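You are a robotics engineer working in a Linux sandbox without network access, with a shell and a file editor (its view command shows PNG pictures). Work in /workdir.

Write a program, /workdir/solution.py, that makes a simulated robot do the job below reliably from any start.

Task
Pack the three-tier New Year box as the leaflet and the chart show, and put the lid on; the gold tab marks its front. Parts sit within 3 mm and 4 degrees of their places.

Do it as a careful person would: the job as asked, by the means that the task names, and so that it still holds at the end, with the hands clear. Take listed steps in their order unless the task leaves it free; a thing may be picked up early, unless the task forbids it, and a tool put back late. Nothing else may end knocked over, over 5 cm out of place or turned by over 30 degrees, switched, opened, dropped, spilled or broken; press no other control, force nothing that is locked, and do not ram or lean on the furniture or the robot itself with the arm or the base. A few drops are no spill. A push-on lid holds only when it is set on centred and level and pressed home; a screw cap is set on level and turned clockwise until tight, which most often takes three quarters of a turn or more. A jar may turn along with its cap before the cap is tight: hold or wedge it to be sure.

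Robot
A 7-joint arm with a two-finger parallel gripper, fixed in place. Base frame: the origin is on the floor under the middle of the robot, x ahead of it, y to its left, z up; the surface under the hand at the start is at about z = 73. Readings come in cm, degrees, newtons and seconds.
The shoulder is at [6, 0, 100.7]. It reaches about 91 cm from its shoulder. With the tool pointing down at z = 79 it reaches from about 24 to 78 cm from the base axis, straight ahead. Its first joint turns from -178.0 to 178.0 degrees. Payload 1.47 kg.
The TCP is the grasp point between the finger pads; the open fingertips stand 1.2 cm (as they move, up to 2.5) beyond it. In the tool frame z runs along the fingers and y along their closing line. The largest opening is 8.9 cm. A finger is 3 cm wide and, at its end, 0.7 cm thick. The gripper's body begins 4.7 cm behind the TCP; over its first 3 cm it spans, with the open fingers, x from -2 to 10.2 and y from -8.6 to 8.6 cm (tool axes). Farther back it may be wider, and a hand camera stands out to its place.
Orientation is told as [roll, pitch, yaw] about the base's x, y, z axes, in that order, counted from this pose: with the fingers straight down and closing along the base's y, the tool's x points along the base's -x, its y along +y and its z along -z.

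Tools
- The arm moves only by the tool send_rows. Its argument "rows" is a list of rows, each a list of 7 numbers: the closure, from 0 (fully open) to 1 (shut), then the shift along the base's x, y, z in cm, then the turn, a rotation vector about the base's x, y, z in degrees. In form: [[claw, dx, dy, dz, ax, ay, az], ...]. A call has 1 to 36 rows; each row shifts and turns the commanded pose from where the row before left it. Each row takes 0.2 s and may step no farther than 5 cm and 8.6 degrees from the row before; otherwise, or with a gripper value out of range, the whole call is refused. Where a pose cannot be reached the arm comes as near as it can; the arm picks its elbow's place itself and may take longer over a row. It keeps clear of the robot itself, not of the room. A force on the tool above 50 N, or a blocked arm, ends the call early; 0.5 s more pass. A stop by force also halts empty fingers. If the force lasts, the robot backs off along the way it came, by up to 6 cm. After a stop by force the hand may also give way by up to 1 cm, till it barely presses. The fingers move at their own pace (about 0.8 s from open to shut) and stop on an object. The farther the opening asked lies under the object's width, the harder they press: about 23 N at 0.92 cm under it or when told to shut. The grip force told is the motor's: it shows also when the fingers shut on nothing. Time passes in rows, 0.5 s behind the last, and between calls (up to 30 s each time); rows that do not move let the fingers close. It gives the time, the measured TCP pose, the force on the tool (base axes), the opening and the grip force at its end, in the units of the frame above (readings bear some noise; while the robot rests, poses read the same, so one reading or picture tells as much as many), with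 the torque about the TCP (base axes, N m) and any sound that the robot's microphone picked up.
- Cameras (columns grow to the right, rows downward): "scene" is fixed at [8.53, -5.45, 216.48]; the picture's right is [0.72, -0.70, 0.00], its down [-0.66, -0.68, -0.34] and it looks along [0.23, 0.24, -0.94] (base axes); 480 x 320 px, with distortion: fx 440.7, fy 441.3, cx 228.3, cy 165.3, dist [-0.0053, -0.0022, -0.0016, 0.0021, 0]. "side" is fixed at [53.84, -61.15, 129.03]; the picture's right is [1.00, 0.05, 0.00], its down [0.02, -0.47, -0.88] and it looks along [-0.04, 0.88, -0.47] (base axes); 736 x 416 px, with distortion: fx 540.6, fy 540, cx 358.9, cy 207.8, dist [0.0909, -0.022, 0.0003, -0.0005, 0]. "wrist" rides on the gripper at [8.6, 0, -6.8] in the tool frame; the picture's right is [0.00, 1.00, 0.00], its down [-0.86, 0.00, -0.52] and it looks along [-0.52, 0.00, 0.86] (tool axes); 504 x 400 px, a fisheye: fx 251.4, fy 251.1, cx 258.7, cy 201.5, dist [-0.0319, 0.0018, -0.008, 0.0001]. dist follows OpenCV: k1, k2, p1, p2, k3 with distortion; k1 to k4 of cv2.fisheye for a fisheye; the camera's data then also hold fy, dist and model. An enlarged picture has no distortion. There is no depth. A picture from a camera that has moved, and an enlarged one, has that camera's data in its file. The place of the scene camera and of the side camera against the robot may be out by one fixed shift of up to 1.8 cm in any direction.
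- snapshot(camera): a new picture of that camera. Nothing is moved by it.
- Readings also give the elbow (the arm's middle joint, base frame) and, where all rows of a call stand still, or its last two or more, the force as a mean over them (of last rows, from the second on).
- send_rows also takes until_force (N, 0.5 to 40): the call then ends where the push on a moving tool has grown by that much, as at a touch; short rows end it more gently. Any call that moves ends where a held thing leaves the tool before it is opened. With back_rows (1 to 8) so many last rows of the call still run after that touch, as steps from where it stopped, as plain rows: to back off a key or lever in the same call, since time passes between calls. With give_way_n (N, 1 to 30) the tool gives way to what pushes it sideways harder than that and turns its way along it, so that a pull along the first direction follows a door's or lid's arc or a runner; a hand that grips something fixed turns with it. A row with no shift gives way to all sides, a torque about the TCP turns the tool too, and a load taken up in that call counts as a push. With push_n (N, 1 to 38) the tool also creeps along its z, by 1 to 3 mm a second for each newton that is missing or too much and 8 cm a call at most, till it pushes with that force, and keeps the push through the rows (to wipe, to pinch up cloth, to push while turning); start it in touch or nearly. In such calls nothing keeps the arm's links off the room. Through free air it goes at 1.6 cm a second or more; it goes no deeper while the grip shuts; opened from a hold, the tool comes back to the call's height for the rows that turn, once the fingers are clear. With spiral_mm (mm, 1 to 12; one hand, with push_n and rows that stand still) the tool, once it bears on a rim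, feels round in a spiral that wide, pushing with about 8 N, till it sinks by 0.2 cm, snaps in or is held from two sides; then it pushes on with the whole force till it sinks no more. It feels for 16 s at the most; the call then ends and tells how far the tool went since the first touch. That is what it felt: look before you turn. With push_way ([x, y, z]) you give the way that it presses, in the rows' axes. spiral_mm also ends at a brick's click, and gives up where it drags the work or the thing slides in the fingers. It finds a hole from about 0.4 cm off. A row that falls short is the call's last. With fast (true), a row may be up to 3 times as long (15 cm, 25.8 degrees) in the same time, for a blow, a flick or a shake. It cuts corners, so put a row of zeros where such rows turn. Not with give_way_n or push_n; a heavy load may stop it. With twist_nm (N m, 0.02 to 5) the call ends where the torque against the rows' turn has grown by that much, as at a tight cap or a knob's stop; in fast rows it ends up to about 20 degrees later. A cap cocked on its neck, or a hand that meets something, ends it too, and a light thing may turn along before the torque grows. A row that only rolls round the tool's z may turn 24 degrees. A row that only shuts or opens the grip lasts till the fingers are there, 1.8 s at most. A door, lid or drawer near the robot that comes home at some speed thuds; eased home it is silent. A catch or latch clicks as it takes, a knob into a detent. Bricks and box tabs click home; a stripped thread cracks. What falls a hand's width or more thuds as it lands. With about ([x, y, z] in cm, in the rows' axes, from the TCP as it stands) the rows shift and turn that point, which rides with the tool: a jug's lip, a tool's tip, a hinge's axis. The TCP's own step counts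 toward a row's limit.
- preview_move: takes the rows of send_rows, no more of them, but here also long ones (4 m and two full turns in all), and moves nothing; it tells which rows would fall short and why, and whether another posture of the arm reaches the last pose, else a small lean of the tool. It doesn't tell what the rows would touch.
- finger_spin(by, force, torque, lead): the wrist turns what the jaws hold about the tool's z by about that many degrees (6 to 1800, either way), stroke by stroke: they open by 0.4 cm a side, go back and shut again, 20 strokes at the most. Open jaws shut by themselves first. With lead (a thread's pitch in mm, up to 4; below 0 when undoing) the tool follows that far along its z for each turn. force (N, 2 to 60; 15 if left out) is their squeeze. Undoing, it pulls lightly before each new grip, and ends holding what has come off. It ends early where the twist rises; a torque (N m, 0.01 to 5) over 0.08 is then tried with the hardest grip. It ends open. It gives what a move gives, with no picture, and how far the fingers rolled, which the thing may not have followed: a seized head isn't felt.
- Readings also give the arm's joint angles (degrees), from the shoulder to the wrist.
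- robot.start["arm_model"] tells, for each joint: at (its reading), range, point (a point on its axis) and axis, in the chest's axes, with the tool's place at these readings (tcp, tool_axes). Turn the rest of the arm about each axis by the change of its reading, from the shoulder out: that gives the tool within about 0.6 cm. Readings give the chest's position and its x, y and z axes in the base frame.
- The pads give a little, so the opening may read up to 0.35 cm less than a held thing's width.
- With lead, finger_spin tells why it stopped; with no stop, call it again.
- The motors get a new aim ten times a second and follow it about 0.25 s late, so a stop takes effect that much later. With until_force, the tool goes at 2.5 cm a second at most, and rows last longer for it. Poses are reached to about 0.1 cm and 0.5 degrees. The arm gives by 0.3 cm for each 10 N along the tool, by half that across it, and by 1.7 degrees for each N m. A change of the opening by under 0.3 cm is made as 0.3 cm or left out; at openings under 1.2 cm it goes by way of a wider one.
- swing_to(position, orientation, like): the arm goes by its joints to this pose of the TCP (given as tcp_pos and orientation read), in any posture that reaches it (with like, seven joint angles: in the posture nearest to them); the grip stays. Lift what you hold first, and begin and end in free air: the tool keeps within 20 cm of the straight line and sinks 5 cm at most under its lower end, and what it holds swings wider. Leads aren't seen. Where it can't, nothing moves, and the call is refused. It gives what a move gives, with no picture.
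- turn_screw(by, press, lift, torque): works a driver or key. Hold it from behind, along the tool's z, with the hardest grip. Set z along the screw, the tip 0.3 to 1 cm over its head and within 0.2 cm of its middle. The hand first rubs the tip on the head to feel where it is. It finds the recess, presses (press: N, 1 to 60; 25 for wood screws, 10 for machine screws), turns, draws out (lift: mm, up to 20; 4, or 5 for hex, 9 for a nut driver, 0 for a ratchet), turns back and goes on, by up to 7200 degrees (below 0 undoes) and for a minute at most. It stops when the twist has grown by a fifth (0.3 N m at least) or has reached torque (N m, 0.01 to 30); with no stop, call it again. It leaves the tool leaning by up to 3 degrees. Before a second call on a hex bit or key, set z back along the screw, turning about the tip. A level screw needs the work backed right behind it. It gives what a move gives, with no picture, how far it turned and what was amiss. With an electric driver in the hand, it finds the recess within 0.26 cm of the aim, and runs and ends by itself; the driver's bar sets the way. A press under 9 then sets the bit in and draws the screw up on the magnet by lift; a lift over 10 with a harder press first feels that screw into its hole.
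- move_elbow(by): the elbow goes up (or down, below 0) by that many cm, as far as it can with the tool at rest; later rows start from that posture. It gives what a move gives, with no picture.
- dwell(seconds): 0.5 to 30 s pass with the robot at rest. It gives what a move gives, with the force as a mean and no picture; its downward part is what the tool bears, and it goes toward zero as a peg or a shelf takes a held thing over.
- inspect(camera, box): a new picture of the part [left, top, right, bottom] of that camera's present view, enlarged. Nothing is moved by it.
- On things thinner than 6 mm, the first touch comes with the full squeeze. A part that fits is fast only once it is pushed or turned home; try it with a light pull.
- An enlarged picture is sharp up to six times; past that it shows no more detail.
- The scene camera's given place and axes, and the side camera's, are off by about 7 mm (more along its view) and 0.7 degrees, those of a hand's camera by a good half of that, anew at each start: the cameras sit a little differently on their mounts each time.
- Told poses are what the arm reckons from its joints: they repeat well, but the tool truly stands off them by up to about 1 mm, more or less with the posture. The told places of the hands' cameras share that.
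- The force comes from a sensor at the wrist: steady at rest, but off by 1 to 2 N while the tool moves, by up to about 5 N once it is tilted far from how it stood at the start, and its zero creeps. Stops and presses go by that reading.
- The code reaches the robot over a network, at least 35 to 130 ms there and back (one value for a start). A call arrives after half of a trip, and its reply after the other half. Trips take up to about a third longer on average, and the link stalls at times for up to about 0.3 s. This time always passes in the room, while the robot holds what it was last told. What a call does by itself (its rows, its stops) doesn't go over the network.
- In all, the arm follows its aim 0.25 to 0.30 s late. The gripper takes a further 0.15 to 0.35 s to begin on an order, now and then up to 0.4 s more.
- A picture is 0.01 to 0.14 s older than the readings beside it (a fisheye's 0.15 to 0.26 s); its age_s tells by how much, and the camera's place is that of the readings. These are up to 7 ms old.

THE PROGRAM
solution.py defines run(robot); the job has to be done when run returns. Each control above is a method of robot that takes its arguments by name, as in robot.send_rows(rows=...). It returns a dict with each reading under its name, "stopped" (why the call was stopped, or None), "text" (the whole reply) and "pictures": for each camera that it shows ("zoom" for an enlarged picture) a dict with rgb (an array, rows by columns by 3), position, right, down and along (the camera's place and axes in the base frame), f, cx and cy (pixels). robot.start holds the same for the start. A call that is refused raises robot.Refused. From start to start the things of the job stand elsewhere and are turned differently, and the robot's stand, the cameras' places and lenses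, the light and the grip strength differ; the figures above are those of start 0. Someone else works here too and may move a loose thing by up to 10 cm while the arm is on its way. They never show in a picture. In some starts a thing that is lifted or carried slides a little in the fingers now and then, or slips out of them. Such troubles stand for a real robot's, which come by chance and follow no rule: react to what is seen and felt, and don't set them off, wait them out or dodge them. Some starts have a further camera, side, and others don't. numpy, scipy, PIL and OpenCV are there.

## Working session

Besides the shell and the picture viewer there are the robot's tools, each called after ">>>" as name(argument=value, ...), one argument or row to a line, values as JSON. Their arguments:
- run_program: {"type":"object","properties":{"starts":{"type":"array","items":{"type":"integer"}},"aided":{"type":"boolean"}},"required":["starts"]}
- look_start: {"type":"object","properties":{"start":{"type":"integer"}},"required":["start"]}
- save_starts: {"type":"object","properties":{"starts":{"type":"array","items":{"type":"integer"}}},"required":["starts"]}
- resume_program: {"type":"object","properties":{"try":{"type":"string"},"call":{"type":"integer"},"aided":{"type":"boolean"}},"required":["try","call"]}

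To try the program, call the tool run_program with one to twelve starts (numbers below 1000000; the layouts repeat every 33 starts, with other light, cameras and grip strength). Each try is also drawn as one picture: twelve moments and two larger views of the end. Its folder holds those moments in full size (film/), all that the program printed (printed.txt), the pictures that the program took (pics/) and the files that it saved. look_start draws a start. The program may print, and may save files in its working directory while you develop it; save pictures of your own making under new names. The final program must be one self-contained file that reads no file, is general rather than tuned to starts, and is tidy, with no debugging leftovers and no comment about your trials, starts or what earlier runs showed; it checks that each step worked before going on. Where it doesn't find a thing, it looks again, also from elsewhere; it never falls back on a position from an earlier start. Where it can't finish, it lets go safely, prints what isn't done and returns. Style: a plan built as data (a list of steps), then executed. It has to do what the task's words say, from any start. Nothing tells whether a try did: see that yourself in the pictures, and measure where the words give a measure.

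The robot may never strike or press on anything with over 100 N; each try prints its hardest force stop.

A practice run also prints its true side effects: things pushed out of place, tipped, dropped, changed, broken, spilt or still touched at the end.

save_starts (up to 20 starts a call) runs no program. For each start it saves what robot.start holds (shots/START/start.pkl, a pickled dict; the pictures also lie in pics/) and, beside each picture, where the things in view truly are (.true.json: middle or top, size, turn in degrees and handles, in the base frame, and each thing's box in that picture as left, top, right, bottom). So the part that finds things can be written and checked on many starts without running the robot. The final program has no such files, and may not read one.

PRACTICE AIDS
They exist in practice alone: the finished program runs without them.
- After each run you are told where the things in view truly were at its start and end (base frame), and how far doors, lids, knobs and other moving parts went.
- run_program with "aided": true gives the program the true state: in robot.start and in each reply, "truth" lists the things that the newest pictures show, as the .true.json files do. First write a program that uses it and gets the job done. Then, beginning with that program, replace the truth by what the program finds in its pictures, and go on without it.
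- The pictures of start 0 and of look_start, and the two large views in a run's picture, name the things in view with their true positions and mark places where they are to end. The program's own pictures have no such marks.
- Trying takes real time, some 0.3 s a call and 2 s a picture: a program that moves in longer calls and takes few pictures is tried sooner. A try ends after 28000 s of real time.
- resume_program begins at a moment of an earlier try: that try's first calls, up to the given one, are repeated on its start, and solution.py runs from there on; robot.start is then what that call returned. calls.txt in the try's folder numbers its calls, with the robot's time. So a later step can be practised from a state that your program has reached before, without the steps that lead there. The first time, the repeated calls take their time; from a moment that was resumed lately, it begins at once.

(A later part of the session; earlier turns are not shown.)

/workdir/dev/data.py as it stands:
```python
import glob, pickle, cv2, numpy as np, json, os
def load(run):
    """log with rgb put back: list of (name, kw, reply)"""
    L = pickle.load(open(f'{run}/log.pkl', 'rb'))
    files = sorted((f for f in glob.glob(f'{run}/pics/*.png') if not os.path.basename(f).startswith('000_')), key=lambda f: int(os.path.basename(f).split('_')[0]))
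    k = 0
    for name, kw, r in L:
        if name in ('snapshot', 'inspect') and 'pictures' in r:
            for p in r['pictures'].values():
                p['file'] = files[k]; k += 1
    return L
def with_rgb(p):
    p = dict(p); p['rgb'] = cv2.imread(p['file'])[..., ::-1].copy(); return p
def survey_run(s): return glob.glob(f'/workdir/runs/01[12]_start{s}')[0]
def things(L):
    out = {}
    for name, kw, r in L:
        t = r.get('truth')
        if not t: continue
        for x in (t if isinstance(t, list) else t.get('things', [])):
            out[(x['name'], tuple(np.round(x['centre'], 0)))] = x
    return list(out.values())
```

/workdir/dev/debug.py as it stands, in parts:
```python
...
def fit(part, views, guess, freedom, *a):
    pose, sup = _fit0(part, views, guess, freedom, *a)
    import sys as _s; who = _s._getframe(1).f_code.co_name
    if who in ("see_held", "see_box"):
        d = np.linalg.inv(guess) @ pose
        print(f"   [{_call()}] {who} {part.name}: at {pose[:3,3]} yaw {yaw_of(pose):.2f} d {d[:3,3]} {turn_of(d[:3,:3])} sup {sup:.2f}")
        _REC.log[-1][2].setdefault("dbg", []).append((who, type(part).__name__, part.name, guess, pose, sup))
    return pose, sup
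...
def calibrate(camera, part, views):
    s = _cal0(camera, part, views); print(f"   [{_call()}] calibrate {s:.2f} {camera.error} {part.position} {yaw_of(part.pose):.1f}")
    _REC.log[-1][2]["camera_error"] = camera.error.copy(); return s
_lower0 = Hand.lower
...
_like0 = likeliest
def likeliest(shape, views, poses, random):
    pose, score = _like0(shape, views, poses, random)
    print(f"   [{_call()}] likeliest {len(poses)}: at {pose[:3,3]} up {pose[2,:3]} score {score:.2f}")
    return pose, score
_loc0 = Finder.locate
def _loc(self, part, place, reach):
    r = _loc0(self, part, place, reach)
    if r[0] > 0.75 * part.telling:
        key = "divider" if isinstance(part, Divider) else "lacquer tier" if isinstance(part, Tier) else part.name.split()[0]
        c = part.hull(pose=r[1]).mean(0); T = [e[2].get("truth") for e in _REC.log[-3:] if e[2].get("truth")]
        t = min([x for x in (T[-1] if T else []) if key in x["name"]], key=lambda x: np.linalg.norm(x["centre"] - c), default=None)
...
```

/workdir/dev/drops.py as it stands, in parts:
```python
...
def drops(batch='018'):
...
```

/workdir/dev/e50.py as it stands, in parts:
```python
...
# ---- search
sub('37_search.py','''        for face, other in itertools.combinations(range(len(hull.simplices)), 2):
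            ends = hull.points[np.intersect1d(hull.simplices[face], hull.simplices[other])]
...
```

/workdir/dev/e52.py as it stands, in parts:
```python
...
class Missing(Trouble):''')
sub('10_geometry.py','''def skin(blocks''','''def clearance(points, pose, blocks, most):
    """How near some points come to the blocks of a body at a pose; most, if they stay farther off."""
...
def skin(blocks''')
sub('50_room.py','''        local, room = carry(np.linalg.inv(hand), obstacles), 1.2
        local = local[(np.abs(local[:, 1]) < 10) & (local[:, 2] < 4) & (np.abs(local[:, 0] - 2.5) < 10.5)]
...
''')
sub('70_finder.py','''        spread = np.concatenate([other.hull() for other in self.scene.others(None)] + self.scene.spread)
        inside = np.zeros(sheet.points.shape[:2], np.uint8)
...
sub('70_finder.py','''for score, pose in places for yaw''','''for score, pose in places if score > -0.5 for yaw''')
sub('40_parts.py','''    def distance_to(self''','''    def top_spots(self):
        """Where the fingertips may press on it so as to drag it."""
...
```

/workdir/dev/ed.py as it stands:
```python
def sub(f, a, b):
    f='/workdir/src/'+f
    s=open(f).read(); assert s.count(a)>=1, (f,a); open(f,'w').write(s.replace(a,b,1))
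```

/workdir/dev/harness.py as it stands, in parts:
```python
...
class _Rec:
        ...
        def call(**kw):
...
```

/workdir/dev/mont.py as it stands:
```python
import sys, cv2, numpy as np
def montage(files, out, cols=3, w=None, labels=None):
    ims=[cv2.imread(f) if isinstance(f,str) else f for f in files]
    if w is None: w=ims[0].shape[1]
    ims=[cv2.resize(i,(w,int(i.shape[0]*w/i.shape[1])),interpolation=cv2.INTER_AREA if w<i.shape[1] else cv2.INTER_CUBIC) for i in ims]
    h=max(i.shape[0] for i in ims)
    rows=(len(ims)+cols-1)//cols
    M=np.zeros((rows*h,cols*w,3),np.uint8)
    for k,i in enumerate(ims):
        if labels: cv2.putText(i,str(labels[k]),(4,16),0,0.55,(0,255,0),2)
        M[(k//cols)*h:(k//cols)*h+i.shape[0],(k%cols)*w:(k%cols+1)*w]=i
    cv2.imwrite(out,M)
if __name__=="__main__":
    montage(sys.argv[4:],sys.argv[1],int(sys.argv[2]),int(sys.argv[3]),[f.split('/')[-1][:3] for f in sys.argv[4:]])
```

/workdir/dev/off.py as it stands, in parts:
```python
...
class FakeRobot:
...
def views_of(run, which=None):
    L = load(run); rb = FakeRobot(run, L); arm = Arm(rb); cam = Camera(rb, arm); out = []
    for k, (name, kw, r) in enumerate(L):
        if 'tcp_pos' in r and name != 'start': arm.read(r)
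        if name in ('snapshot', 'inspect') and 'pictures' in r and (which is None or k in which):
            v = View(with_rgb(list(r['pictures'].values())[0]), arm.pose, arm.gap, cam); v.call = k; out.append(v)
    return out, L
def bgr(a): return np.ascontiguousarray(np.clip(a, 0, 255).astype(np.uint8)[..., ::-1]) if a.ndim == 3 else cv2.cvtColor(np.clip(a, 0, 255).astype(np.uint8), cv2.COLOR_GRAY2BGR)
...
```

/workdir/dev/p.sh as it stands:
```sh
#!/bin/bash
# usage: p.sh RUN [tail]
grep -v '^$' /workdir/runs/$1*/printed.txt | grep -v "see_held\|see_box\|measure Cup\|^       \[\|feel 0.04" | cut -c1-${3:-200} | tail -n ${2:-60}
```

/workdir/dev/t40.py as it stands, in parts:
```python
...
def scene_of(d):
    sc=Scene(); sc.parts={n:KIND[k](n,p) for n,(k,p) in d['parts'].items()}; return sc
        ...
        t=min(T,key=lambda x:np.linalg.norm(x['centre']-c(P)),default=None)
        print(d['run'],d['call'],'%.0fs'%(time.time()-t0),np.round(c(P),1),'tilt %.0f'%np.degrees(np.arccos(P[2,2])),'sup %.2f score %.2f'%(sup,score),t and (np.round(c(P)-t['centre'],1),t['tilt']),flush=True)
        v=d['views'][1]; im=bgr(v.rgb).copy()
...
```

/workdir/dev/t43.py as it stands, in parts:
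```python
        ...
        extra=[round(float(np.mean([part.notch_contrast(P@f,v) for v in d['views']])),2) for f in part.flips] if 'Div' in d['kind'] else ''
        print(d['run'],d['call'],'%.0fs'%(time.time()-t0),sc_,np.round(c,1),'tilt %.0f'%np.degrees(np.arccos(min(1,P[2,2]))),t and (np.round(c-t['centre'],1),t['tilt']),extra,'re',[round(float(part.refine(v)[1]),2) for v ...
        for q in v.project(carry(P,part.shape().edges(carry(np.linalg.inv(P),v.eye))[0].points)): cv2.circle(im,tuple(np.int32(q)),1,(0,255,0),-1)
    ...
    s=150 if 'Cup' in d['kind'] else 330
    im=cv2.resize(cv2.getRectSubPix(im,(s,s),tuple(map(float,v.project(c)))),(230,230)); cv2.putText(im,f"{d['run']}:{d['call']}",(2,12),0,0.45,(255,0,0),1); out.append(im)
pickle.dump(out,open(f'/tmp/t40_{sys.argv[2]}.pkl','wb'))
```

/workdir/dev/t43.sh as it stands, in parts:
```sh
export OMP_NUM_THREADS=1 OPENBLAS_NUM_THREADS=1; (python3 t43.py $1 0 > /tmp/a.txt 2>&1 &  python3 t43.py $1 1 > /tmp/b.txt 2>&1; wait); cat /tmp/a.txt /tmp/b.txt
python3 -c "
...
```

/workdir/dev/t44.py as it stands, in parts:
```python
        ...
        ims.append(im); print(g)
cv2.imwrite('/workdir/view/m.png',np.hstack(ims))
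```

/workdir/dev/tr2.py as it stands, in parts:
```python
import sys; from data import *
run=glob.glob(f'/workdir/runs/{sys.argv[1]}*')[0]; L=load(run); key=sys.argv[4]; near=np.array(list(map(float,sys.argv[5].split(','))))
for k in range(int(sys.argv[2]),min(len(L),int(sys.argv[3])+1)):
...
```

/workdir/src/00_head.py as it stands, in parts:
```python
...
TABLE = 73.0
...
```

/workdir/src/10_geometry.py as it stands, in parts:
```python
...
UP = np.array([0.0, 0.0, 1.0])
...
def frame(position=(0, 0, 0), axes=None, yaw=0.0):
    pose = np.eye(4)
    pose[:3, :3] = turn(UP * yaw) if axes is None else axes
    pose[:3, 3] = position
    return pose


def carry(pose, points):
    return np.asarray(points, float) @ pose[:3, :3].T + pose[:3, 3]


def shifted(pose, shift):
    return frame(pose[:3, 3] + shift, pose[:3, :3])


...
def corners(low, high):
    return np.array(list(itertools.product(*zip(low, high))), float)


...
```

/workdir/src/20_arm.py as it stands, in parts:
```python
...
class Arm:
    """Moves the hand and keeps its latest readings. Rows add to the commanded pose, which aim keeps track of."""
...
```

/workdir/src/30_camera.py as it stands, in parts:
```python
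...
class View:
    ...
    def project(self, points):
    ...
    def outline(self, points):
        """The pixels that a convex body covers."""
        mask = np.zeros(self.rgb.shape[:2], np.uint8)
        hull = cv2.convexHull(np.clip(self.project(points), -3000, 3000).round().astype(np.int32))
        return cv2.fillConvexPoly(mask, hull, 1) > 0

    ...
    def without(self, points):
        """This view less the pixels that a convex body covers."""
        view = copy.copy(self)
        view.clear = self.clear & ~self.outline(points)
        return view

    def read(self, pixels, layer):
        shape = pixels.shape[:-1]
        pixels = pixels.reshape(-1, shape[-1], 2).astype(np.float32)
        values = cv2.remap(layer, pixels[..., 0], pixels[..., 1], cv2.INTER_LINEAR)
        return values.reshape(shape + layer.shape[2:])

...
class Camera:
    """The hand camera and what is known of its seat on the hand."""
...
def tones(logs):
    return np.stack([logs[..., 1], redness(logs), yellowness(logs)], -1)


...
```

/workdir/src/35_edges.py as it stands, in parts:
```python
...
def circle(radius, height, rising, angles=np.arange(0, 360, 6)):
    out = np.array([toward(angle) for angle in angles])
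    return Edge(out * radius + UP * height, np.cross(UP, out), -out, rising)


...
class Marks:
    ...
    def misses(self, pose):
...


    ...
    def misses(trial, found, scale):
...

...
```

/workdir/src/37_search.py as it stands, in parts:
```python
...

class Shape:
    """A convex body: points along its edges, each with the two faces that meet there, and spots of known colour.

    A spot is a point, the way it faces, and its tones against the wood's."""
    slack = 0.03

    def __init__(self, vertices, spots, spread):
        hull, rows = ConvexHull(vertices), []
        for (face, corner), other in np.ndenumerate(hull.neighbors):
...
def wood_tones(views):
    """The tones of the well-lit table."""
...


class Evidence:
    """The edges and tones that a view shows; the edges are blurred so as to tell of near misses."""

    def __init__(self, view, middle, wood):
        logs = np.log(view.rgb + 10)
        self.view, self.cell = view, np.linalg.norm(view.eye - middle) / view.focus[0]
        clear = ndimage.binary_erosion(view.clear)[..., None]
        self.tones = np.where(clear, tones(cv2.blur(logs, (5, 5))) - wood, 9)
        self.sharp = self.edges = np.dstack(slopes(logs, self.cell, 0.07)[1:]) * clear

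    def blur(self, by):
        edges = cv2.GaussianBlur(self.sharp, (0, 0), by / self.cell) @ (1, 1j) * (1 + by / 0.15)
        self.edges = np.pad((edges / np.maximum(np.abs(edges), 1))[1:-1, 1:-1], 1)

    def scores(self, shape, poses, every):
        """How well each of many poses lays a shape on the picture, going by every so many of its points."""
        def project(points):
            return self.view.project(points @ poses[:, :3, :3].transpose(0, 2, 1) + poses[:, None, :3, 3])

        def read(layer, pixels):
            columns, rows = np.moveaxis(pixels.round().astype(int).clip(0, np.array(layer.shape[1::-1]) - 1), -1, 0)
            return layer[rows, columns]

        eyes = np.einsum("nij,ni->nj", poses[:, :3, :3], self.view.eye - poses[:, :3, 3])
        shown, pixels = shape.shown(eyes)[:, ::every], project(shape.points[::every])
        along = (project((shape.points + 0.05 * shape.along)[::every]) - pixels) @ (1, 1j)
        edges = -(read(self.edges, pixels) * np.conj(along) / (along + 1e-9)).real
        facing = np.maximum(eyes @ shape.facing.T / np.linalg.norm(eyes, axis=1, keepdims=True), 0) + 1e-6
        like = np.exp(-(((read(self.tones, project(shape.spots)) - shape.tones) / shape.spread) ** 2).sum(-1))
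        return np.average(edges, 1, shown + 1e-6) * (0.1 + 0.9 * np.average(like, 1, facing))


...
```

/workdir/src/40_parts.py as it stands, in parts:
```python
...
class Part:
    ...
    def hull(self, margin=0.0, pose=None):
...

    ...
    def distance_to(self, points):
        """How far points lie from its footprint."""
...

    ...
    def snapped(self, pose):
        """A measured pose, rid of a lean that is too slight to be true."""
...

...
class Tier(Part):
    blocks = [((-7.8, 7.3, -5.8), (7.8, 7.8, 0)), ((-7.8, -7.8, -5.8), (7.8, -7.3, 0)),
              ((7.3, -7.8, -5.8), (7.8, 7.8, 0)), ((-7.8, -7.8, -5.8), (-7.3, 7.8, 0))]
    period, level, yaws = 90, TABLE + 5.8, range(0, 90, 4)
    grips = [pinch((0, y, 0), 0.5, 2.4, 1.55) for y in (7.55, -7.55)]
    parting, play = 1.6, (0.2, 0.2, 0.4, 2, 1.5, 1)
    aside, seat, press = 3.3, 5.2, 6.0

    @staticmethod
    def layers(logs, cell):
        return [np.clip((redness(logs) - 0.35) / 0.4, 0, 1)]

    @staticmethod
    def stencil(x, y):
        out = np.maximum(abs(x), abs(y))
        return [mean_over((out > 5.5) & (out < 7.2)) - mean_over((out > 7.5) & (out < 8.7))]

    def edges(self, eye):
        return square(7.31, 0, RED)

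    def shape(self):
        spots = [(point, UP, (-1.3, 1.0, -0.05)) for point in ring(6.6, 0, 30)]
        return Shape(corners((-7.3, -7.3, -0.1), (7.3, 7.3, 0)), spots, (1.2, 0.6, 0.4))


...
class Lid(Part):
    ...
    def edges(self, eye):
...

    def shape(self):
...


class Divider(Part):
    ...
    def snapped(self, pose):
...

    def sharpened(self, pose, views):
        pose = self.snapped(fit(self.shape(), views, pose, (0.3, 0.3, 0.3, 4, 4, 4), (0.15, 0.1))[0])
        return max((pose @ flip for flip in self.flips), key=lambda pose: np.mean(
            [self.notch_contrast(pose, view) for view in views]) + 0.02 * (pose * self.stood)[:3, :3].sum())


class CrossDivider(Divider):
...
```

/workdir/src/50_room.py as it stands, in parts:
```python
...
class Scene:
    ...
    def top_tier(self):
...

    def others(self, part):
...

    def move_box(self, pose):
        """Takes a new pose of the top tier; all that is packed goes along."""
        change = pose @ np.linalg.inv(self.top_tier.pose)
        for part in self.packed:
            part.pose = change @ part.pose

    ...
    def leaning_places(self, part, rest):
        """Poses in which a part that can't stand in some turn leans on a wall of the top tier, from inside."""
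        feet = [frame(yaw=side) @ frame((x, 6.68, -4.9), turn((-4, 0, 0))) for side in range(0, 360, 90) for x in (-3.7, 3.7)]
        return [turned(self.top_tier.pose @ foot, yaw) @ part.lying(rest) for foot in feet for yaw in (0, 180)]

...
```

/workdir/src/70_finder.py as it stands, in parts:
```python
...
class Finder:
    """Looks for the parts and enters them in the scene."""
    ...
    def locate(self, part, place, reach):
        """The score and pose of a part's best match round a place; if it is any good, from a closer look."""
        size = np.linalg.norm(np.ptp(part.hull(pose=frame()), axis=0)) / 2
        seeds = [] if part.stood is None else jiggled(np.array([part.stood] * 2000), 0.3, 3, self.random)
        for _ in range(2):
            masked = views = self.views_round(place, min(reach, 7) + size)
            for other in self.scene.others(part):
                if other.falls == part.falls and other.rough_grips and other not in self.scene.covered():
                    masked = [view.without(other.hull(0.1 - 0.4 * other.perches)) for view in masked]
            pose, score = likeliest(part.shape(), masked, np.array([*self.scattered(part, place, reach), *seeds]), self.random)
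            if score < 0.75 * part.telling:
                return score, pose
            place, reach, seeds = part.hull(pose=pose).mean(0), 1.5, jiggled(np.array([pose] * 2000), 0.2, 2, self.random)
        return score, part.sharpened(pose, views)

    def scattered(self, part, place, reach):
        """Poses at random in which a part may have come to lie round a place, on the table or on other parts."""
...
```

```bash
cd /workdir/dev && ./p.sh 026 200 | grep -v "likeliest\|STATE"
```

```text
   [14] LOCATED third lower divider middle [48.82  4.82 88.53] up [ 0.39 -0.92  0.  ] score 0.76 truth ([48.9, 4.9, 88.5], 90)
done: load
   [14] NEXT third lower divider of 12 ways: width 3.6 open 5.0 pick [47.73  5.32 91.95] up [ 0.53  0.   -0.85] -> place [46.2   5.   95.28] up [-0.51 -0.01 -0.86] part up [ 1.   -0.08 -0.01]
   [16] retrace Divider third lower divider: at [48.03  3.2  88.62] yaw 155.8 tilt 90.0 d [ 0.1  -0.06  0.  ] sup 1.00
   [17] lower f4.0: 0.05 over; side [ 0.08 -0.03] [ 0.13  0.1  -0.01] F [-0.6, -0.5, 0.4] roll 32 
   [18] lower f3.0: 0.24 over; side [0.22 0.03] [ 0.13  0.1  -0.01] F [-0.3, -1.3, 1.0] roll 32 STOP
   [24] lower f3.0: 0.74 over; side [-0.4   0.02] [-0.15 -0.24  0.16] F [0.1, 0.0, 1.4] roll 1 STOP
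   [40] LOCATED third lower divider middle [42.15 -2.62 75.37] up [-0.95  0.06 -0.29] score 0.53 truth ([43.6, 4.7, 92.7], 90)
   [64] LOCATED third lower divider middle [50.14 10.49 88.8 ] up [-0.01 -0.41  0.91] score 0.44 truth ([43.6, 4.7, 92.7], 90)
   [76] LOCATED third lower divider middle [41.57  2.84 77.61] up [ 0.65  0.03 -0.76] score 0.49 truth ([43.6, 4.7, 92.7], 90)
   [88] LOCATED third lower divider middle [41.77 -0.16 73.37] up [0. 0. 1.] score 0.49 truth ([43.6, 4.7, 92.7], 90)
   [100] LOCATED third lower divider middle [ 41.76 -19.14  73.14] up [ 0. -1. -0.] score 0.51 truth ([43.6, 4.7, 92.7], 90)
   [112] LOCATED third lower divider middle [ 55.65 -13.77  73.28] up [-0.01 -0.97 -0.26] score 0.50 truth ([43.6, 4.7, 92.7], 90)
   [112] NEXT third lower divider of 2 ways: width 3.6 open 5.0 pick [39.42 -1.61 79.76] up [ 0.75  0.29 -0.6 ] -> place [55.44  5.92 97.34] up [ 0.78 -0.01 -0.62] part up [-1.    0.06  0.01]
   [114] retrace Divider third lower divider: at [41.93 -1.02 74.85] yaw -94.4 tilt 72.9 d [ 0.02  0.01 -0.1 ] sup 0.35
third lower divider: the third lower divider is not where it was
   [130] LOCATED third lower divider middle [41.68  0.06 73.01] up [-0.  0. -1.] score 0.59 truth ([34.7, 14.9, 73.2], 90)
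   [130] DRAG third lower divider None 0 s
Stopped: there is no room to grip the third lower divider. Not done: top tier: divider from left to right; top tier: short divider in the front half
real time 242 s, cpu 80 s, 133 calls
```

```bash
cd /workdir/dev && cat > ov.py <<'E'
"""overlay of located poses: ov.py RUN call... (calls with a LOCATED line)"""
import sys; from off import *
run=glob.glob(f'/workdir/runs/{sys.argv[1]}*')[0]; ks=list(map(int,sys.argv[2:]))
V,L=views_of(run,set(k-j for k in ks for j in (0,2,4,6,8,10))); V={v.call:v for v in V}
KIND={k.__name__:k for k in (Tier,BottomTier,Lid,Rack,Tray,Cup,Divider,CrossDivider,ShortDivider)}
err=[e[2]['camera_error'] for e in L if 'camera_error' in e[2]]
if not err: err=[pickle.load(open(sorted(glob.glob(run+'/state_*.pkl'))[0],'rb'))['error']]
rows=[]
for k in ks:
    d=[x for x in L[k][2]['dbg'] if x[0]=='locate'][-1]; part=KIND[d[1]](d[2]); P=d[4]; ims=[]
    for j in (8,4,2,0):
        if k-j not in V: ims.append(np.zeros((300,300,3),np.uint8)); continue
        v=V[k-j]; v.camera.error=err[-1]; im=bgr(v.rgb).copy()
        for q in v.project(carry(P,part.shape().edges(carry(np.linalg.inv(P),v.eye))[0].points)): cv2.circle(im,tuple(np.int32(q)),2,(0,255,0),-1)
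        im=cv2.resize(im,(300,300),interpolation=cv2.INTER_AREA); cv2.putText(im,str(k-j),(2,12),0,0.45,(255,0,0),1); ims.append(im)
    rows.append(np.hstack(ims))
cv2.imwrite('/workdir/view/m.png',np.vstack(rows))
E
cat off.py | head -40; python3 ov.py 026 40 100 112 130; grep likeliest ../runs/026*/printed.txt | cut -c1-120
```

```text
"""offline helpers: exec the sources, build Views from logs"""
import sys, glob, types
sys.path.insert(0, '/workdir/dev')
from data import *
from mont import montage
for f in sorted(glob.glob('/workdir/src/*.py')): exec(compile(open(f).read(), f, 'exec'))
class FakeRobot:
    def __init__(s, run, L):
        s.start = dict(L[0][2]); s.start['pictures'] = {k: dict(v, rgb=cv2.imread(f'{run}/pics/000_{k}.png')[..., ::-1].copy()) for k, v in s.start['pictures'].items()}
def views_of(run, which=None):
    L = load(run); rb = FakeRobot(run, L); arm = Arm(rb); cam = Camera(rb, arm); out = []
    for k, (name, kw, r) in enumerate(L):
        if 'tcp_pos' in r and name != 'start': arm.read(r)
        if name in ('snapshot', 'inspect') and 'pictures' in r and (which is None or k in which):
            v = View(with_rgb(list(r['pictures'].values())[0]), arm.pose, arm.gap, cam); v.call = k; out.append(v)
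    return out, L
def bgr(a): return np.ascontiguousarray(np.clip(a, 0, 255).astype(np.uint8)[..., ::-1]) if a.ndim == 3 else cv2.cvtColor(np.clip(a, 0, 255).astype(np.uint8), cv2.COLOR_GRAY2BGR)
def tagged(s, batch='014'):
    """views of a collection run, with the camera calibrated"""
    run=f'/workdir/runs/{batch}_start{s}'; V,L=views_of(run); cam=V[0].camera
    for v in V: v.tag=L[v.call][2].get('tag'); v.truth=L[v.call][2].get('truth') or []
    C=[v for v in V if v.tag=='calib']; C=C[1:] if s==10 else C
    t=[x for x in C[-1].truth if 'footed' in x['name']][0]
    bot=Tier('b',frame(np.r_[t['centre'][:2],80]-toward(t['yaw']-90)*0.4,yaw=t['yaw']))
    f=f'{run}/calib.pkl'
    if os.path.exists(f): cam.error,bot.pose=pickle.load(open(f,'rb'))
    else: calibrate(cam,bot,C); pickle.dump((cam.error,bot.pose),open(f,'wb'))
    return V,L,bot
S12=[0,2,4,5,7,8,10,13,14,17,20,22]
   [8] likeliest 206000: at [49.53  6.48 88.41] up [ 0.35  0.94 -0.03] score 0.74
   [14] likeliest 27500: at [49.58  6.41 88.49] up [0.38 0.92 0.01] score 0.76
   [34] likeliest 206000: at [42.23 -4.1  77.06] up [0.82 0.03 0.57] score 0.53
   [40] likeliest 27500: at [42.31 -4.37 75.93] up [0.96 0.06 0.28] score 0.53
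   [46] likeliest 172000: at [ 52.94 -10.38  89.26] up [-0.14  0.96  0.24] score 0.42
   [52] likeliest 27500: at [ 52.05 -11.95  76.77] up [-0.29  0.1   0.95] score 0.30
   [58] likeliest 172000: at [49.92  9.5  91.02] up [ 0.01 -0.21  0.98] score 0.36
   [64] likeliest 27500: at [50.25  9.78 90.33] up [-0.01 -0.39  0.92] score 0.44
   [70] likeliest 172000: at [43.73  2.93 92.89] up [ 1.   -0.08  0.  ] score 0.41
   [76] likeliest 27500: at [41.45  4.   79.04] up [-0.67  0.03  0.74] score 0.49
   [82] likeliest 172000: at [42.23 -3.28 78.27] up [-0.7   0.    0.71] score 0.44
   [88] likeliest 27500: at [41.81 -0.18 75.22] up [-0.    0.05  1.  ] score 0.49
   [94] likeliest 172000: at [ 43.62 -20.08  73.39] up [-0.35  0.93 -0.1 ] score 0.37
   [100] likeliest 27500: at [ 43.5  -19.16  72.82] up [ 0.01  0.99 -0.16] score 0.51
   [106] likeliest 172000: at [ 56.03 -12.07  74.77] up [0.18 0.97 0.13] score 0.42
   [112] likeliest 27500: at [ 55.67 -12.03  73.86] up [0.01 0.95 0.3 ] score 0.50
   [124] likeliest 206000: at [41.71  0.65 75.44] up [ 0.12 -0.06  0.99] score 0.52
   [130] likeliest 27500: at [41.77  0.07 74.95] up [ 0.05 -0.05  1.  ] score 0.59Traceback (most recent call last):
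  File "/workdir/dev/ov.py", line 4, in <module>
    V,L=views_of(run,set(k-j for k in ks for j in (0,2,4,6,8,10))); V={v.call:v for v in V}
        ~~~~~~~~^^^^^^^^^^^^^^^^^^^^^^^^^^^^^^^^^^^^^^^^^^^^^^^^^^
  File "/workdir/dev/off.py", line 11, in views_of
    L = load(run); rb = FakeRobot(run, L); arm = Arm(rb); cam = Camera(rb, arm); out = []
                                                                ~~~~~~^^^^^^^^^
  File "/workdir/src/30_camera.py", line 87, in __init__
    picture = robot.start["pictures"]["wrist"]
              ~~~~~~~~~~~~~~~~~~~~~~~^^^^^^^^^
KeyError: 'wrist'
```

View /workdir/view/m.png

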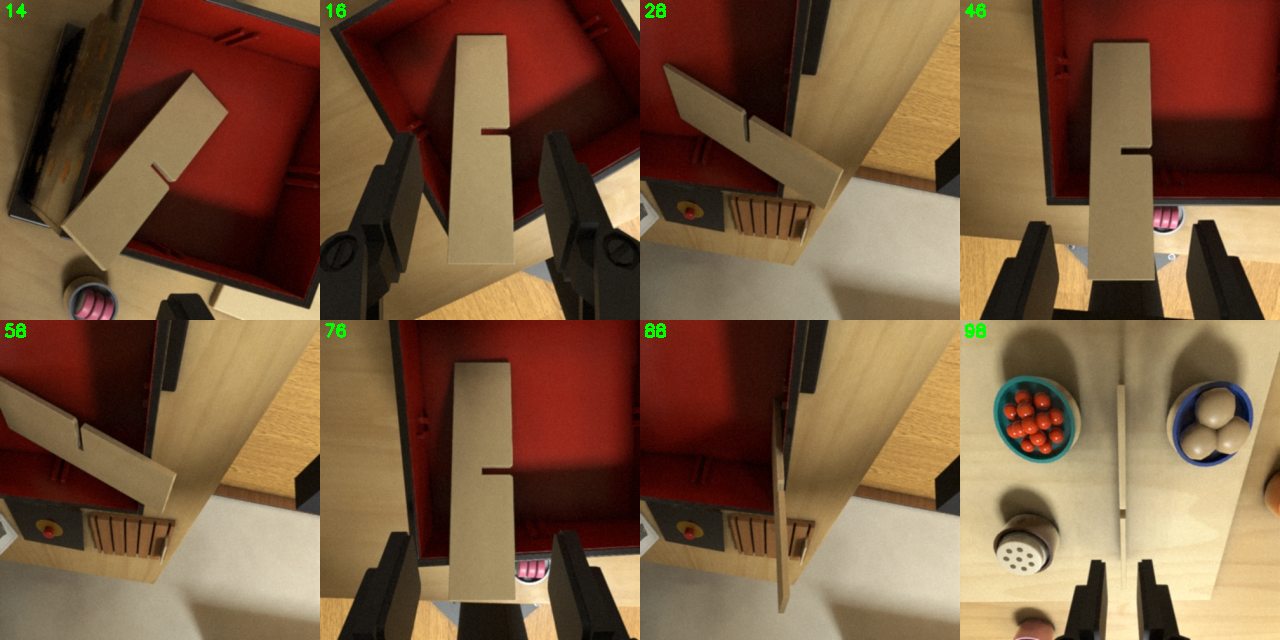

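```bash
cd /workdir/dev && python3 - <<'E'
s=open('off.py').read()
s=s.replace("    L = load(run); rb = FakeRobot(run, L); arm = Arm(rb); cam = Camera(rb, arm); out = []\n","""    L = load(run); out = []
    if 'wrist' in L[0][2]['pictures']:
        rb = FakeRobot(run, L); arm = Arm(rb); cam = Camera(rb, arm)
    else:
        S = pickle.load(open(sorted(glob.glob(run + '/state_*.pkl'))[0], 'rb')); arm = Arm(types.SimpleNamespace(start=L[0][2])); cam = types.SimpleNamespace(seat=S['seat'], error=S['error'])
""")
open('off.py','w').write(s)
E
python3 ov.py 026 40 100 112 130
```

```text
(no output)
```

View /workdir/view/m.png

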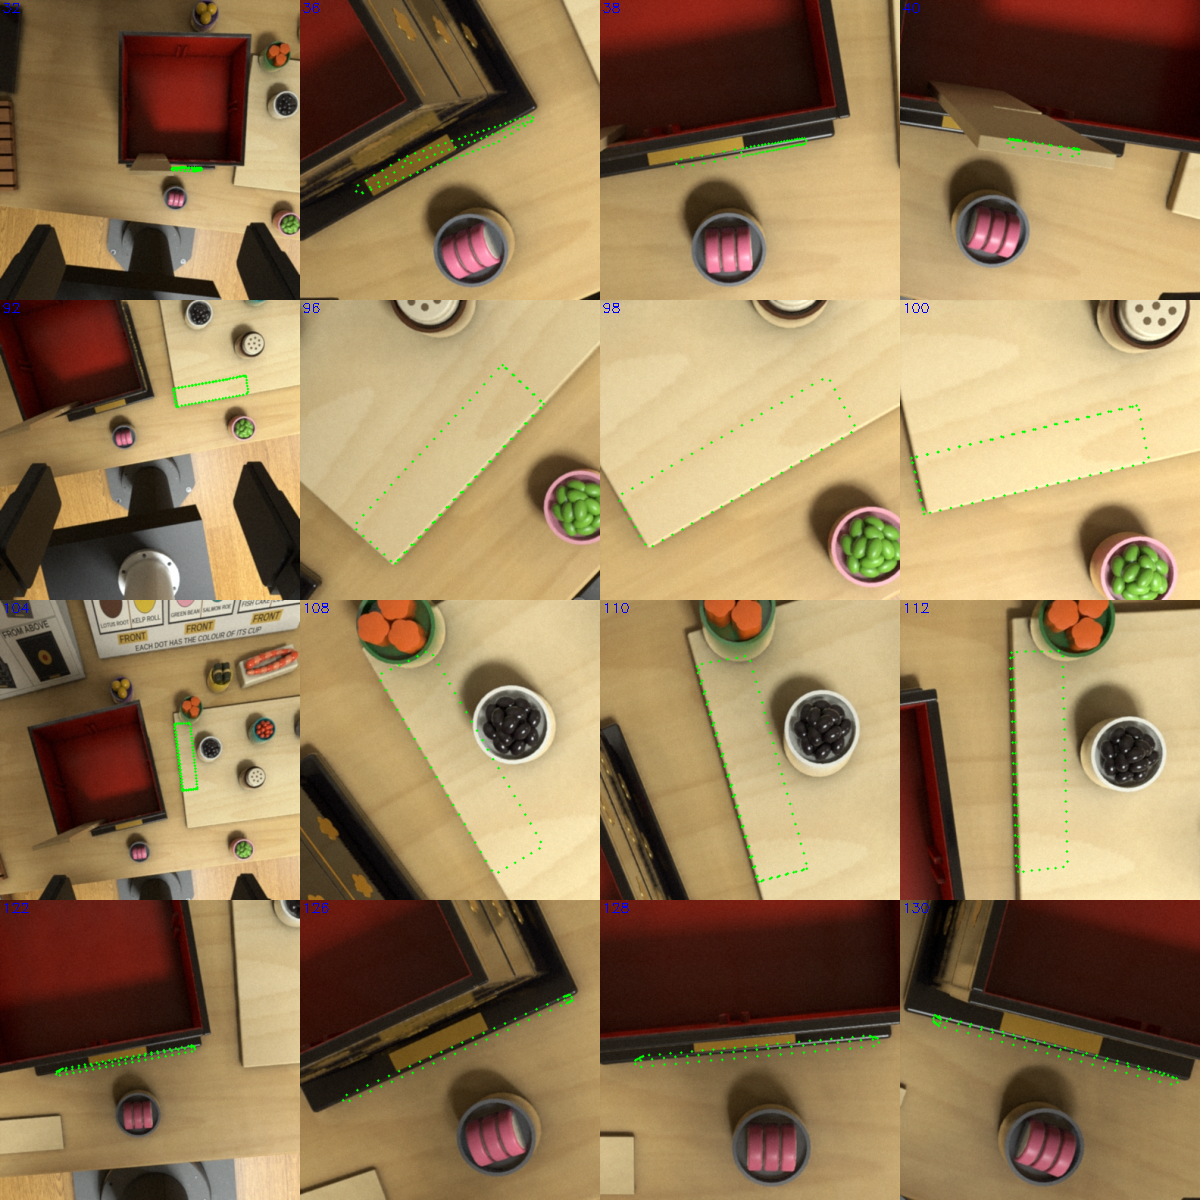

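```bash
cd /workdir/dev && cat > /tmp/e.py <<'E'
from ed import sub
sub('30_camera.py','''    def read(self, pixels, layer):''','''    def distances(self, bodies):
        """For each pixel of an enlarged picture, how far its ray runs to the first block of some posed bodies."""
        rows, columns = np.indices(self.clear.shape)
        rays = np.dstack([(np.dstack([columns, rows]) - self.middle) / self.focus, np.ones(rows.shape)])
        rays = rays / np.linalg.norm(rays, axis=-1, keepdims=True) @ self.pose[:3, :3].T
        nearest = np.full(rows.shape, np.inf)
        for pose, blocks in bodies:
            for block in np.array(blocks, float):
                covered = self.outline(carry(pose, corners(*block)))
                ends = (block[:, None] - carry(np.linalg.inv(pose), self.eye)) / (rays[covered] @ pose[:3, :3] + 1e-9)
                nearest[covered] = np.minimum(nearest[covered], ends.min(0).max(-1))
        return nearest

    def read(self, pixels, layer):''')
sub('37_search.py','''    """The edges and tones that a view shows; the edges are blurred so as to tell of near misses."""

    def __init__(self, view, middle, wood):
        logs = np.log(view.rgb + 10)
        self.view, self.cell = view, np.linalg.norm(view.eye - middle) / view.focus[0]
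''','''    """The edges and tones that a view shows, and what it can't show behind some known bodies.

    The edges are blurred so as to tell of near misses."""

    def __init__(self, view, middle, wood, bodies):
        logs = np.log(view.rgb + 10)
        self.view, self.cell = view, np.linalg.norm(view.eye - middle) / view.focus[0]
        self.sight = np.where(view.clear, view.distances(bodies) + 0.4, 0)
''')
sub('37_search.py','''        def project(points):
            return self.view.project(points @ poses[:, :3, :3].transpose(0, 2, 1) + poses[:, None, :3, 3])

        def read(layer, pixels):
            columns, rows = np.moveaxis(pixels.round().astype(int).clip(0, np.array(layer.shape[1::-1]) - 1), -1, 0)
            return layer[rows, columns]

        eyes = np.einsum("nij,ni->nj", poses[:, :3, :3], self.view.eye - poses[:, :3, 3])
        shown, pixels = shape.shown(eyes)[:, ::every], project(shape.points[::every])
        along = (project((shape.points + 0.05 * shape.along)[::every]) - pixels) @ (1, 1j)
        edges = -(read(self.edges, pixels) * np.conj(along) / (along + 1e-9)).real
        facing = np.maximum(eyes @ shape.facing.T / np.linalg.norm(eyes, axis=1, keepdims=True), 0) + 1e-6
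        like = np.exp(-(((read(self.tones, project(shape.spots)) - shape.tones) / shape.spread) ** 2).sum(-1))
        return np.average(edges, 1, shown + 1e-6) * (0.1 + 0.9 * np.average(like, 1, facing))
''','''        def sighted(points):
            pixels = self.view.project(carry_all(poses, points))
            columns, rows = np.moveaxis(pixels.round().astype(int).clip(0, np.array(self.sight.shape[::-1]) - 1), -1, 0)
            return pixels @ (1, 1j), (rows, columns), np.linalg.norm(points - eyes[:, None], axis=-1) < self.sight[rows, columns]

        eyes = np.einsum("nij,ni->nj", poses[:, :3, :3], self.view.eye - poses[:, :3, 3])
        shown = shape.shown(eyes)[:, ::every] + 1e-6
        pixels, cells, in_sight = sighted(shape.points[::every])
        along = self.view.project(carry_all(poses, (shape.points + 0.05 * shape.along)[::every])) @ (1, 1j) - pixels + 1e-9
        along /= np.abs(along)
        edges = np.where(in_sight, -(self.edges[cells] / along ** 2).real, UNSEEN)
        outward = 1j * along * np.sign(((pixels - np.average(pixels, 1, shown)[:, None]) / along).imag)
        mean = np.average(edges, 1, shown)
        lopsided = np.abs(np.average((edges - mean[:, None]) * outward, 1, shown))
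        _, cells, in_sight = sighted(shape.spots)
        facing = np.maximum(eyes @ shape.facing.T / np.linalg.norm(eyes, axis=1, keepdims=True), 0) + 1e-6
        like = np.where(in_sight, np.exp(-(((self.tones[cells] - shape.tones) / shape.spread) ** 2).sum(-1)), UNSEEN)
        return (mean - LOPSIDED * lopsided) * (0.1 + 0.9 * np.average(like, 1, facing))
''')
sub('37_search.py','''class Shape:''','''UNSEEN = 0.3  # what a hidden point counts for
LOPSIDED = 0.6


class Shape:''')
sub('37_search.py','''def likeliest(shape, views, poses, random):
    """Breeds many poses toward what the views show. Gives the best and its score (0 to 1)."""
    middle, wood = poses[:, :3, 3].mean(0), wood_tones(views)
    evidence = [Evidence(view, middle, wood) for view in views]
    size = np.linalg.norm(np.ptp(shape.points, axis=0)) / 2

    def rated(poses, every):
        chunks = np.array_split(poses, 1 + len(poses) // 3000)
        return np.concatenate([np.mean([one.scores(shape, chunk, every) for one in evidence], axis=0) for chunk in chunks])
''','''def likeliest(shape, views, poses, bodies, ground, random):
    """Breeds many poses toward what the views show. Gives the best and its score (0 to 1).

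    bodies may hide the shape, and ground gives the heights under which its points can't lie."""
    middle, wood = poses[:, :3, 3].mean(0), wood_tones(views)
    evidence = [Evidence(view, middle, wood, bodies) for view in views]
    size = np.linalg.norm(np.ptp(shape.points, axis=0)) / 2

    def rated(poses, every):
        if len(poses) > 5000:
            return np.concatenate([rated(chunk, every) for chunk in np.array_split(poses, 1 + len(poses) // 3000)])
        points = carry_all(poses, shape.points[::every])
        sunk = (ground(points) - points[..., 2]).max(1)
        return np.mean([one.scores(shape, poses, every) for one in evidence], axis=0) - 0.5 * np.maximum(sunk - 0.25, 0)
''')
sub('10_geometry.py','''def shifted(pose, shift):''','''def carry_all(poses, points):
    return points @ poses[:, :3, :3].transpose(0, 2, 1) + poses[:, None, :3, 3]


def shifted(pose, shift):''')
sub('50_room.py','''    def move_box(self, pose):''','''    def ground(self, points):
        """The height of the table under some points, or of the top tier's floor."""
        tier = self.top_tier.pose
        inside = (np.abs((points - tier[:3, 3]) @ tier[:3, :2]) < 7.5).all(-1)
        return np.where(inside, tier[2, 3] - Tier.depth, TABLE)

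    def move_box(self, pose):''')
sub('40_parts.py','''    period, level, yaws = 90, TABLE + 5.8, range(0, 90, 4)
''','''    period, level, yaws, depth = 90, TABLE + 5.8, range(0, 90, 4), 4.9
''')
sub('50_room.py','frame((x, 6.68, -4.9),','frame((x, 6.68, -Tier.depth),')
sub('70_finder.py','''            pose, score = likeliest(part.shape(), masked, np.array([*self.scattered(part, place, reach), *seeds]), self.random)
''','''            poses = np.array([*self.scattered(part, place, reach), *seeds])
            bodies = [(other.pose, other.blocks) for other in self.scene.others(part) if other.distance_to(place) < 25]
            pose, score = likeliest(part.shape(), masked, poses, bodies, self.scene.ground, self.random)
''')
s=open('debug.py').read()
s=s.replace('''def likeliest(shape, views, poses, random):
    pose, score = _like0(shape, views, poses, random)''','''def likeliest(shape, views, poses, *a):
    pose, score = _like0(shape, views, poses, *a)''')
open('debug.py','w').write(s)
E
PYTHONPATH=. python3 /tmp/e.py; cat > t46.py <<'E'
"""offline: locate on the drop pictures, then again with the part masked (false score). t46.py KINDS half [code]"""
from t40 import *
import off
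class H: pass
if len(sys.argv)>3: exec(sys.argv[3], off.__dict__)
D=[d for d in drops() if any(k in d['kind'] for k in sys.argv[1].split(','))]; D=D[int(sys.argv[2])::2]; out=[]
for d in D:
    if d['run']=='37' and d['call']==147: continue
    t0=time.time(); sc=scene_of(d); h=H(); h.scene=sc; F=Finder(h); F.views_round=lambda *a: d['views']; sc.packed=[sc.parts[n] for n in d['packed']]
    part=KIND[d['kind']](d['name']); part.stood=d['source']
    at=d['pose']; back=(d['source'][:3,3]-at[:3,3])*(1,1,0); mid=at[:3,3]+back*min(1,4/np.linalg.norm(back))
    score,P=F.locate(part,mid,12); t1=time.time()-t0
    v=d['views'][1]; im=bgr(v.rgb).copy(); c=part.hull(pose=P).mean(0)
    key='divider' if 'Div' in d['kind'] else 'tier' if d['kind']=='Tier' else d['name'].split()[0]
    t=min([x for x in d['truth'] if key in x['name']],key=lambda x:np.linalg.norm(x['centre']-c),default=None)
    false=None
    if not os.environ.get('NOFALSE'):
        F.views_round=lambda *a: [w.without(part.hull(0.8,P)) for w in d['views']]; false,Q=F.locate(part,mid,12)
        for q in v.project(carry(Q,part.shape().edges(carry(np.linalg.inv(Q),v.eye))[0].points)): cv2.circle(im,tuple(np.int32(q)),1,(0,0,255),-1)
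    print(d['run'],d['call'],'%.0fs'%t1,'score %.2f'%score,'false',false and round(float(false),2),np.round(c,1),'tilt %.0f'%np.degrees(np.arccos(min(1,P[2,2]))),t and (np.round(c-t['centre'],1),t['tilt']),'in box' if sc.top_tier.distance_to(c)==0 else '',flush=True)
    for q in v.project(carry(P,part.shape().edges(carry(np.linalg.inv(P),v.eye))[0].points)): cv2.circle(im,tuple(np.int32(q)),1,(0,255,0),-1)
    s=150 if 'Cup' in d['kind'] else 330
    im=cv2.resize(cv2.getRectSubPix(im,(s,s),tuple(map(float,v.project(c)))),(200,200)); cv2.putText(im,f"{d['run']}:{d['call']}",(2,12),0,0.45,(255,0,0),1); out.append(im)
pickle.dump(out,open(f'/tmp/t40_{sys.argv[2]}.pkl','wb'))
E
sed 's/t43.py $1 0/t46.py $1 0 "$2"/; s/t43.py $1 1/t46.py $1 1 "$2"/' t43.sh > t46.sh; chmod +x t46.sh; ./t46.sh Divider ""
```

```text
35 101 10s score 0.28 false 0.31 [16.3 51.6 78.3] tilt 51 (array([ 0.8, -9.4,  2.1]), 93) 
37 83 15s score 0.72 false 0.25 [51.1 22.7 73.3] tilt 90 (array([0. , 0. , 0.1]), 90) 
41 107 14s score 0.76 false 0.33 [34.6 41.9 77.9] tilt 101 (array([-0.1, -0. ,  0.1]), 78) 
41 456 14s score 0.43 false 0.21 [30.8 43.5 74.8] tilt 0 (array([-0.1, -0.1,  0. ]), 0) 
47 87 13s score 0.73 false 0.3 [46.6 28.9 73.3] tilt 90 (array([-0. , -0.1,  0.1]), 90) 
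50 270 14s score 0.53 false 0.29 [61.   4.6 84.7] tilt 22 (array([0.2, 0.1, 0.1]), 158) in box
53 112 13s score 0.60 false 0.28 [54.3  9.1 76.6] tilt 109 (array([-0.,  0., -0.]), 65) 
53 441 14s score 0.58 false 0.24 [45.1 17.1 73.6] tilt 90 (array([ 0. ,  0.1, -0. ]), 90) 
55 101 13s score 0.51 false 0.35 [32.6 41.6 74.1] tilt 113 (array([-0. ,  0. ,  0.2]), 69) 
55 717 15s score 0.64 false 0.34 [40.1 33.3 84.9] tilt 4 (array([ 0. , -0.1,  0.1]), 176) in box
35 278 14s score 0.83 false 0.28 [37.5 54.6 77.7] tilt 90 (array([0.1, 0.1, 0.2]), 90) 
37 97 14s score 0.68 false 0.49 [46.1 29.7 77.7] tilt 81 (array([-0. ,  0. ,  0.1]), 99) 
41 280 14s score 0.78 false 0.3 [34.7 42.9 77.6] tilt 100 (array([-0. , -0.1,  0.1]), 79) 
43 448 14s score 0.87 false 0.26 [22.4 53.8 74.3] tilt 90 (array([0.1, 0.1, 0.2]), 90) 
50 256 14s score 0.52 false 0.37 [52.2 46.3 76.7] tilt 0 (array([-0. ,  0.1,  1.1]), 0) 
50 952 11s score 0.48 false 0.28 [47.8 28.1 74.9] tilt 0 (array([0. , 0.2, 0.1]), 180) 
53 257 14s score 0.52 false 0.5 [46.8 17.7 73.3] tilt 90 (array([-0. ,  0.1,  0.1]), 90) 
53 455 11s score 0.47 false 0.41 [32.9 28.3 76.2] tilt 3 (array([-0. ,  0. ,  0.6]), 180) 
55 701 14s score 0.67 false 0.27 [10.3 55.7 76.7] tilt 0 (array([0. , 0. , 0.1]), 0) 
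55 1859 14s score 0.63 false 0.56 [10.4 55.7 76.8] tilt 0 (array([ 0.1, -0. ,  0.2]), 0) 
```

View /workdir/view/m.png

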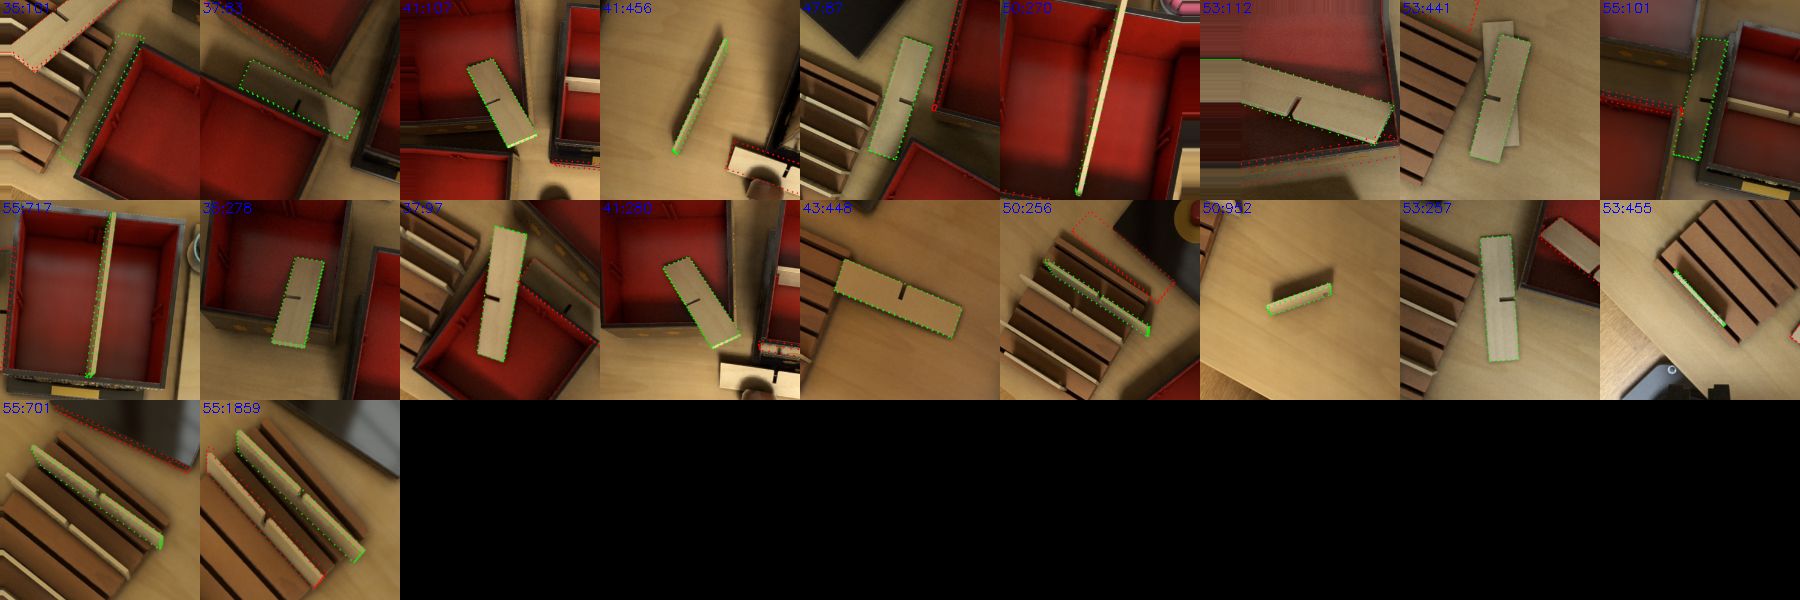

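```bash
cd /workdir/dev && cat > /tmp/e.py <<'E'
from ed import sub
sub('40_parts.py','''        pose = self.snapped(fit(self.shape(), views, pose, (0.3, 0.3, 0.3, 4, 4, 4), (0.15, 0.1))[0])
''','''        pose = self.snapped(fit(self.shape(), views, pose, (0.3, 0.3, 0.3, 4, 4, 4), (0.15, 0.1))[0])
        for standing in filter(self.upright, pose @ np.array(self.flips[:2])):
            guesses = [shifted(standing, UP * up) for up in (0, -0.6, -1.2)]
            pose, _ = max((fit(self, views, guess, (0.3, 0.3, 0.6, 0, 0, 2), (0.3, 0.15, 0.08)) for guess in guesses), key=lambda found: found[1])
''')
E
PYTHONPATH=. python3 /tmp/e.py; NOFALSE=1 ./t46.sh Divider "" | grep "tilt [0-9] \|tilt 1[78]"; ./t46.sh Cup ""
```

```text
41 456 15s score 0.43 false None [30.8 43.5 74.8] tilt 0 (array([-0.1, -0.1,  0. ]), 0) 
55 717 17s score 0.64 false None [40.1 33.3 84.9] tilt 4 (array([ 0. , -0.1,  0.1]), 176) in box
50 256 14s score 0.52 false None [52.3 46.4 75.8] tilt 0 (array([0.1, 0.2, 0.2]), 0) 
50 952 12s score 0.48 false None [47.8 28.1 74.4] tilt 0 (array([ 0. ,  0.2, -0.4]), 180) 
53 455 13s score 0.47 false None [32.9 28.3 75.7] tilt 3 (array([0. , 0. , 0.1]), 180) 
55 701 16s score 0.67 false None [10.3 55.8 76.7] tilt 0 (array([0. , 0.1, 0.1]), 0) 
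55 1859 15s score 0.63 false None [10.3 55.7 76.7] tilt 0 (array([ 0. , -0. ,  0.1]), 0) 
Still running in the background as job /tmp/bash_jobs.1000/b46e6de4b95f (pid 8607).
```

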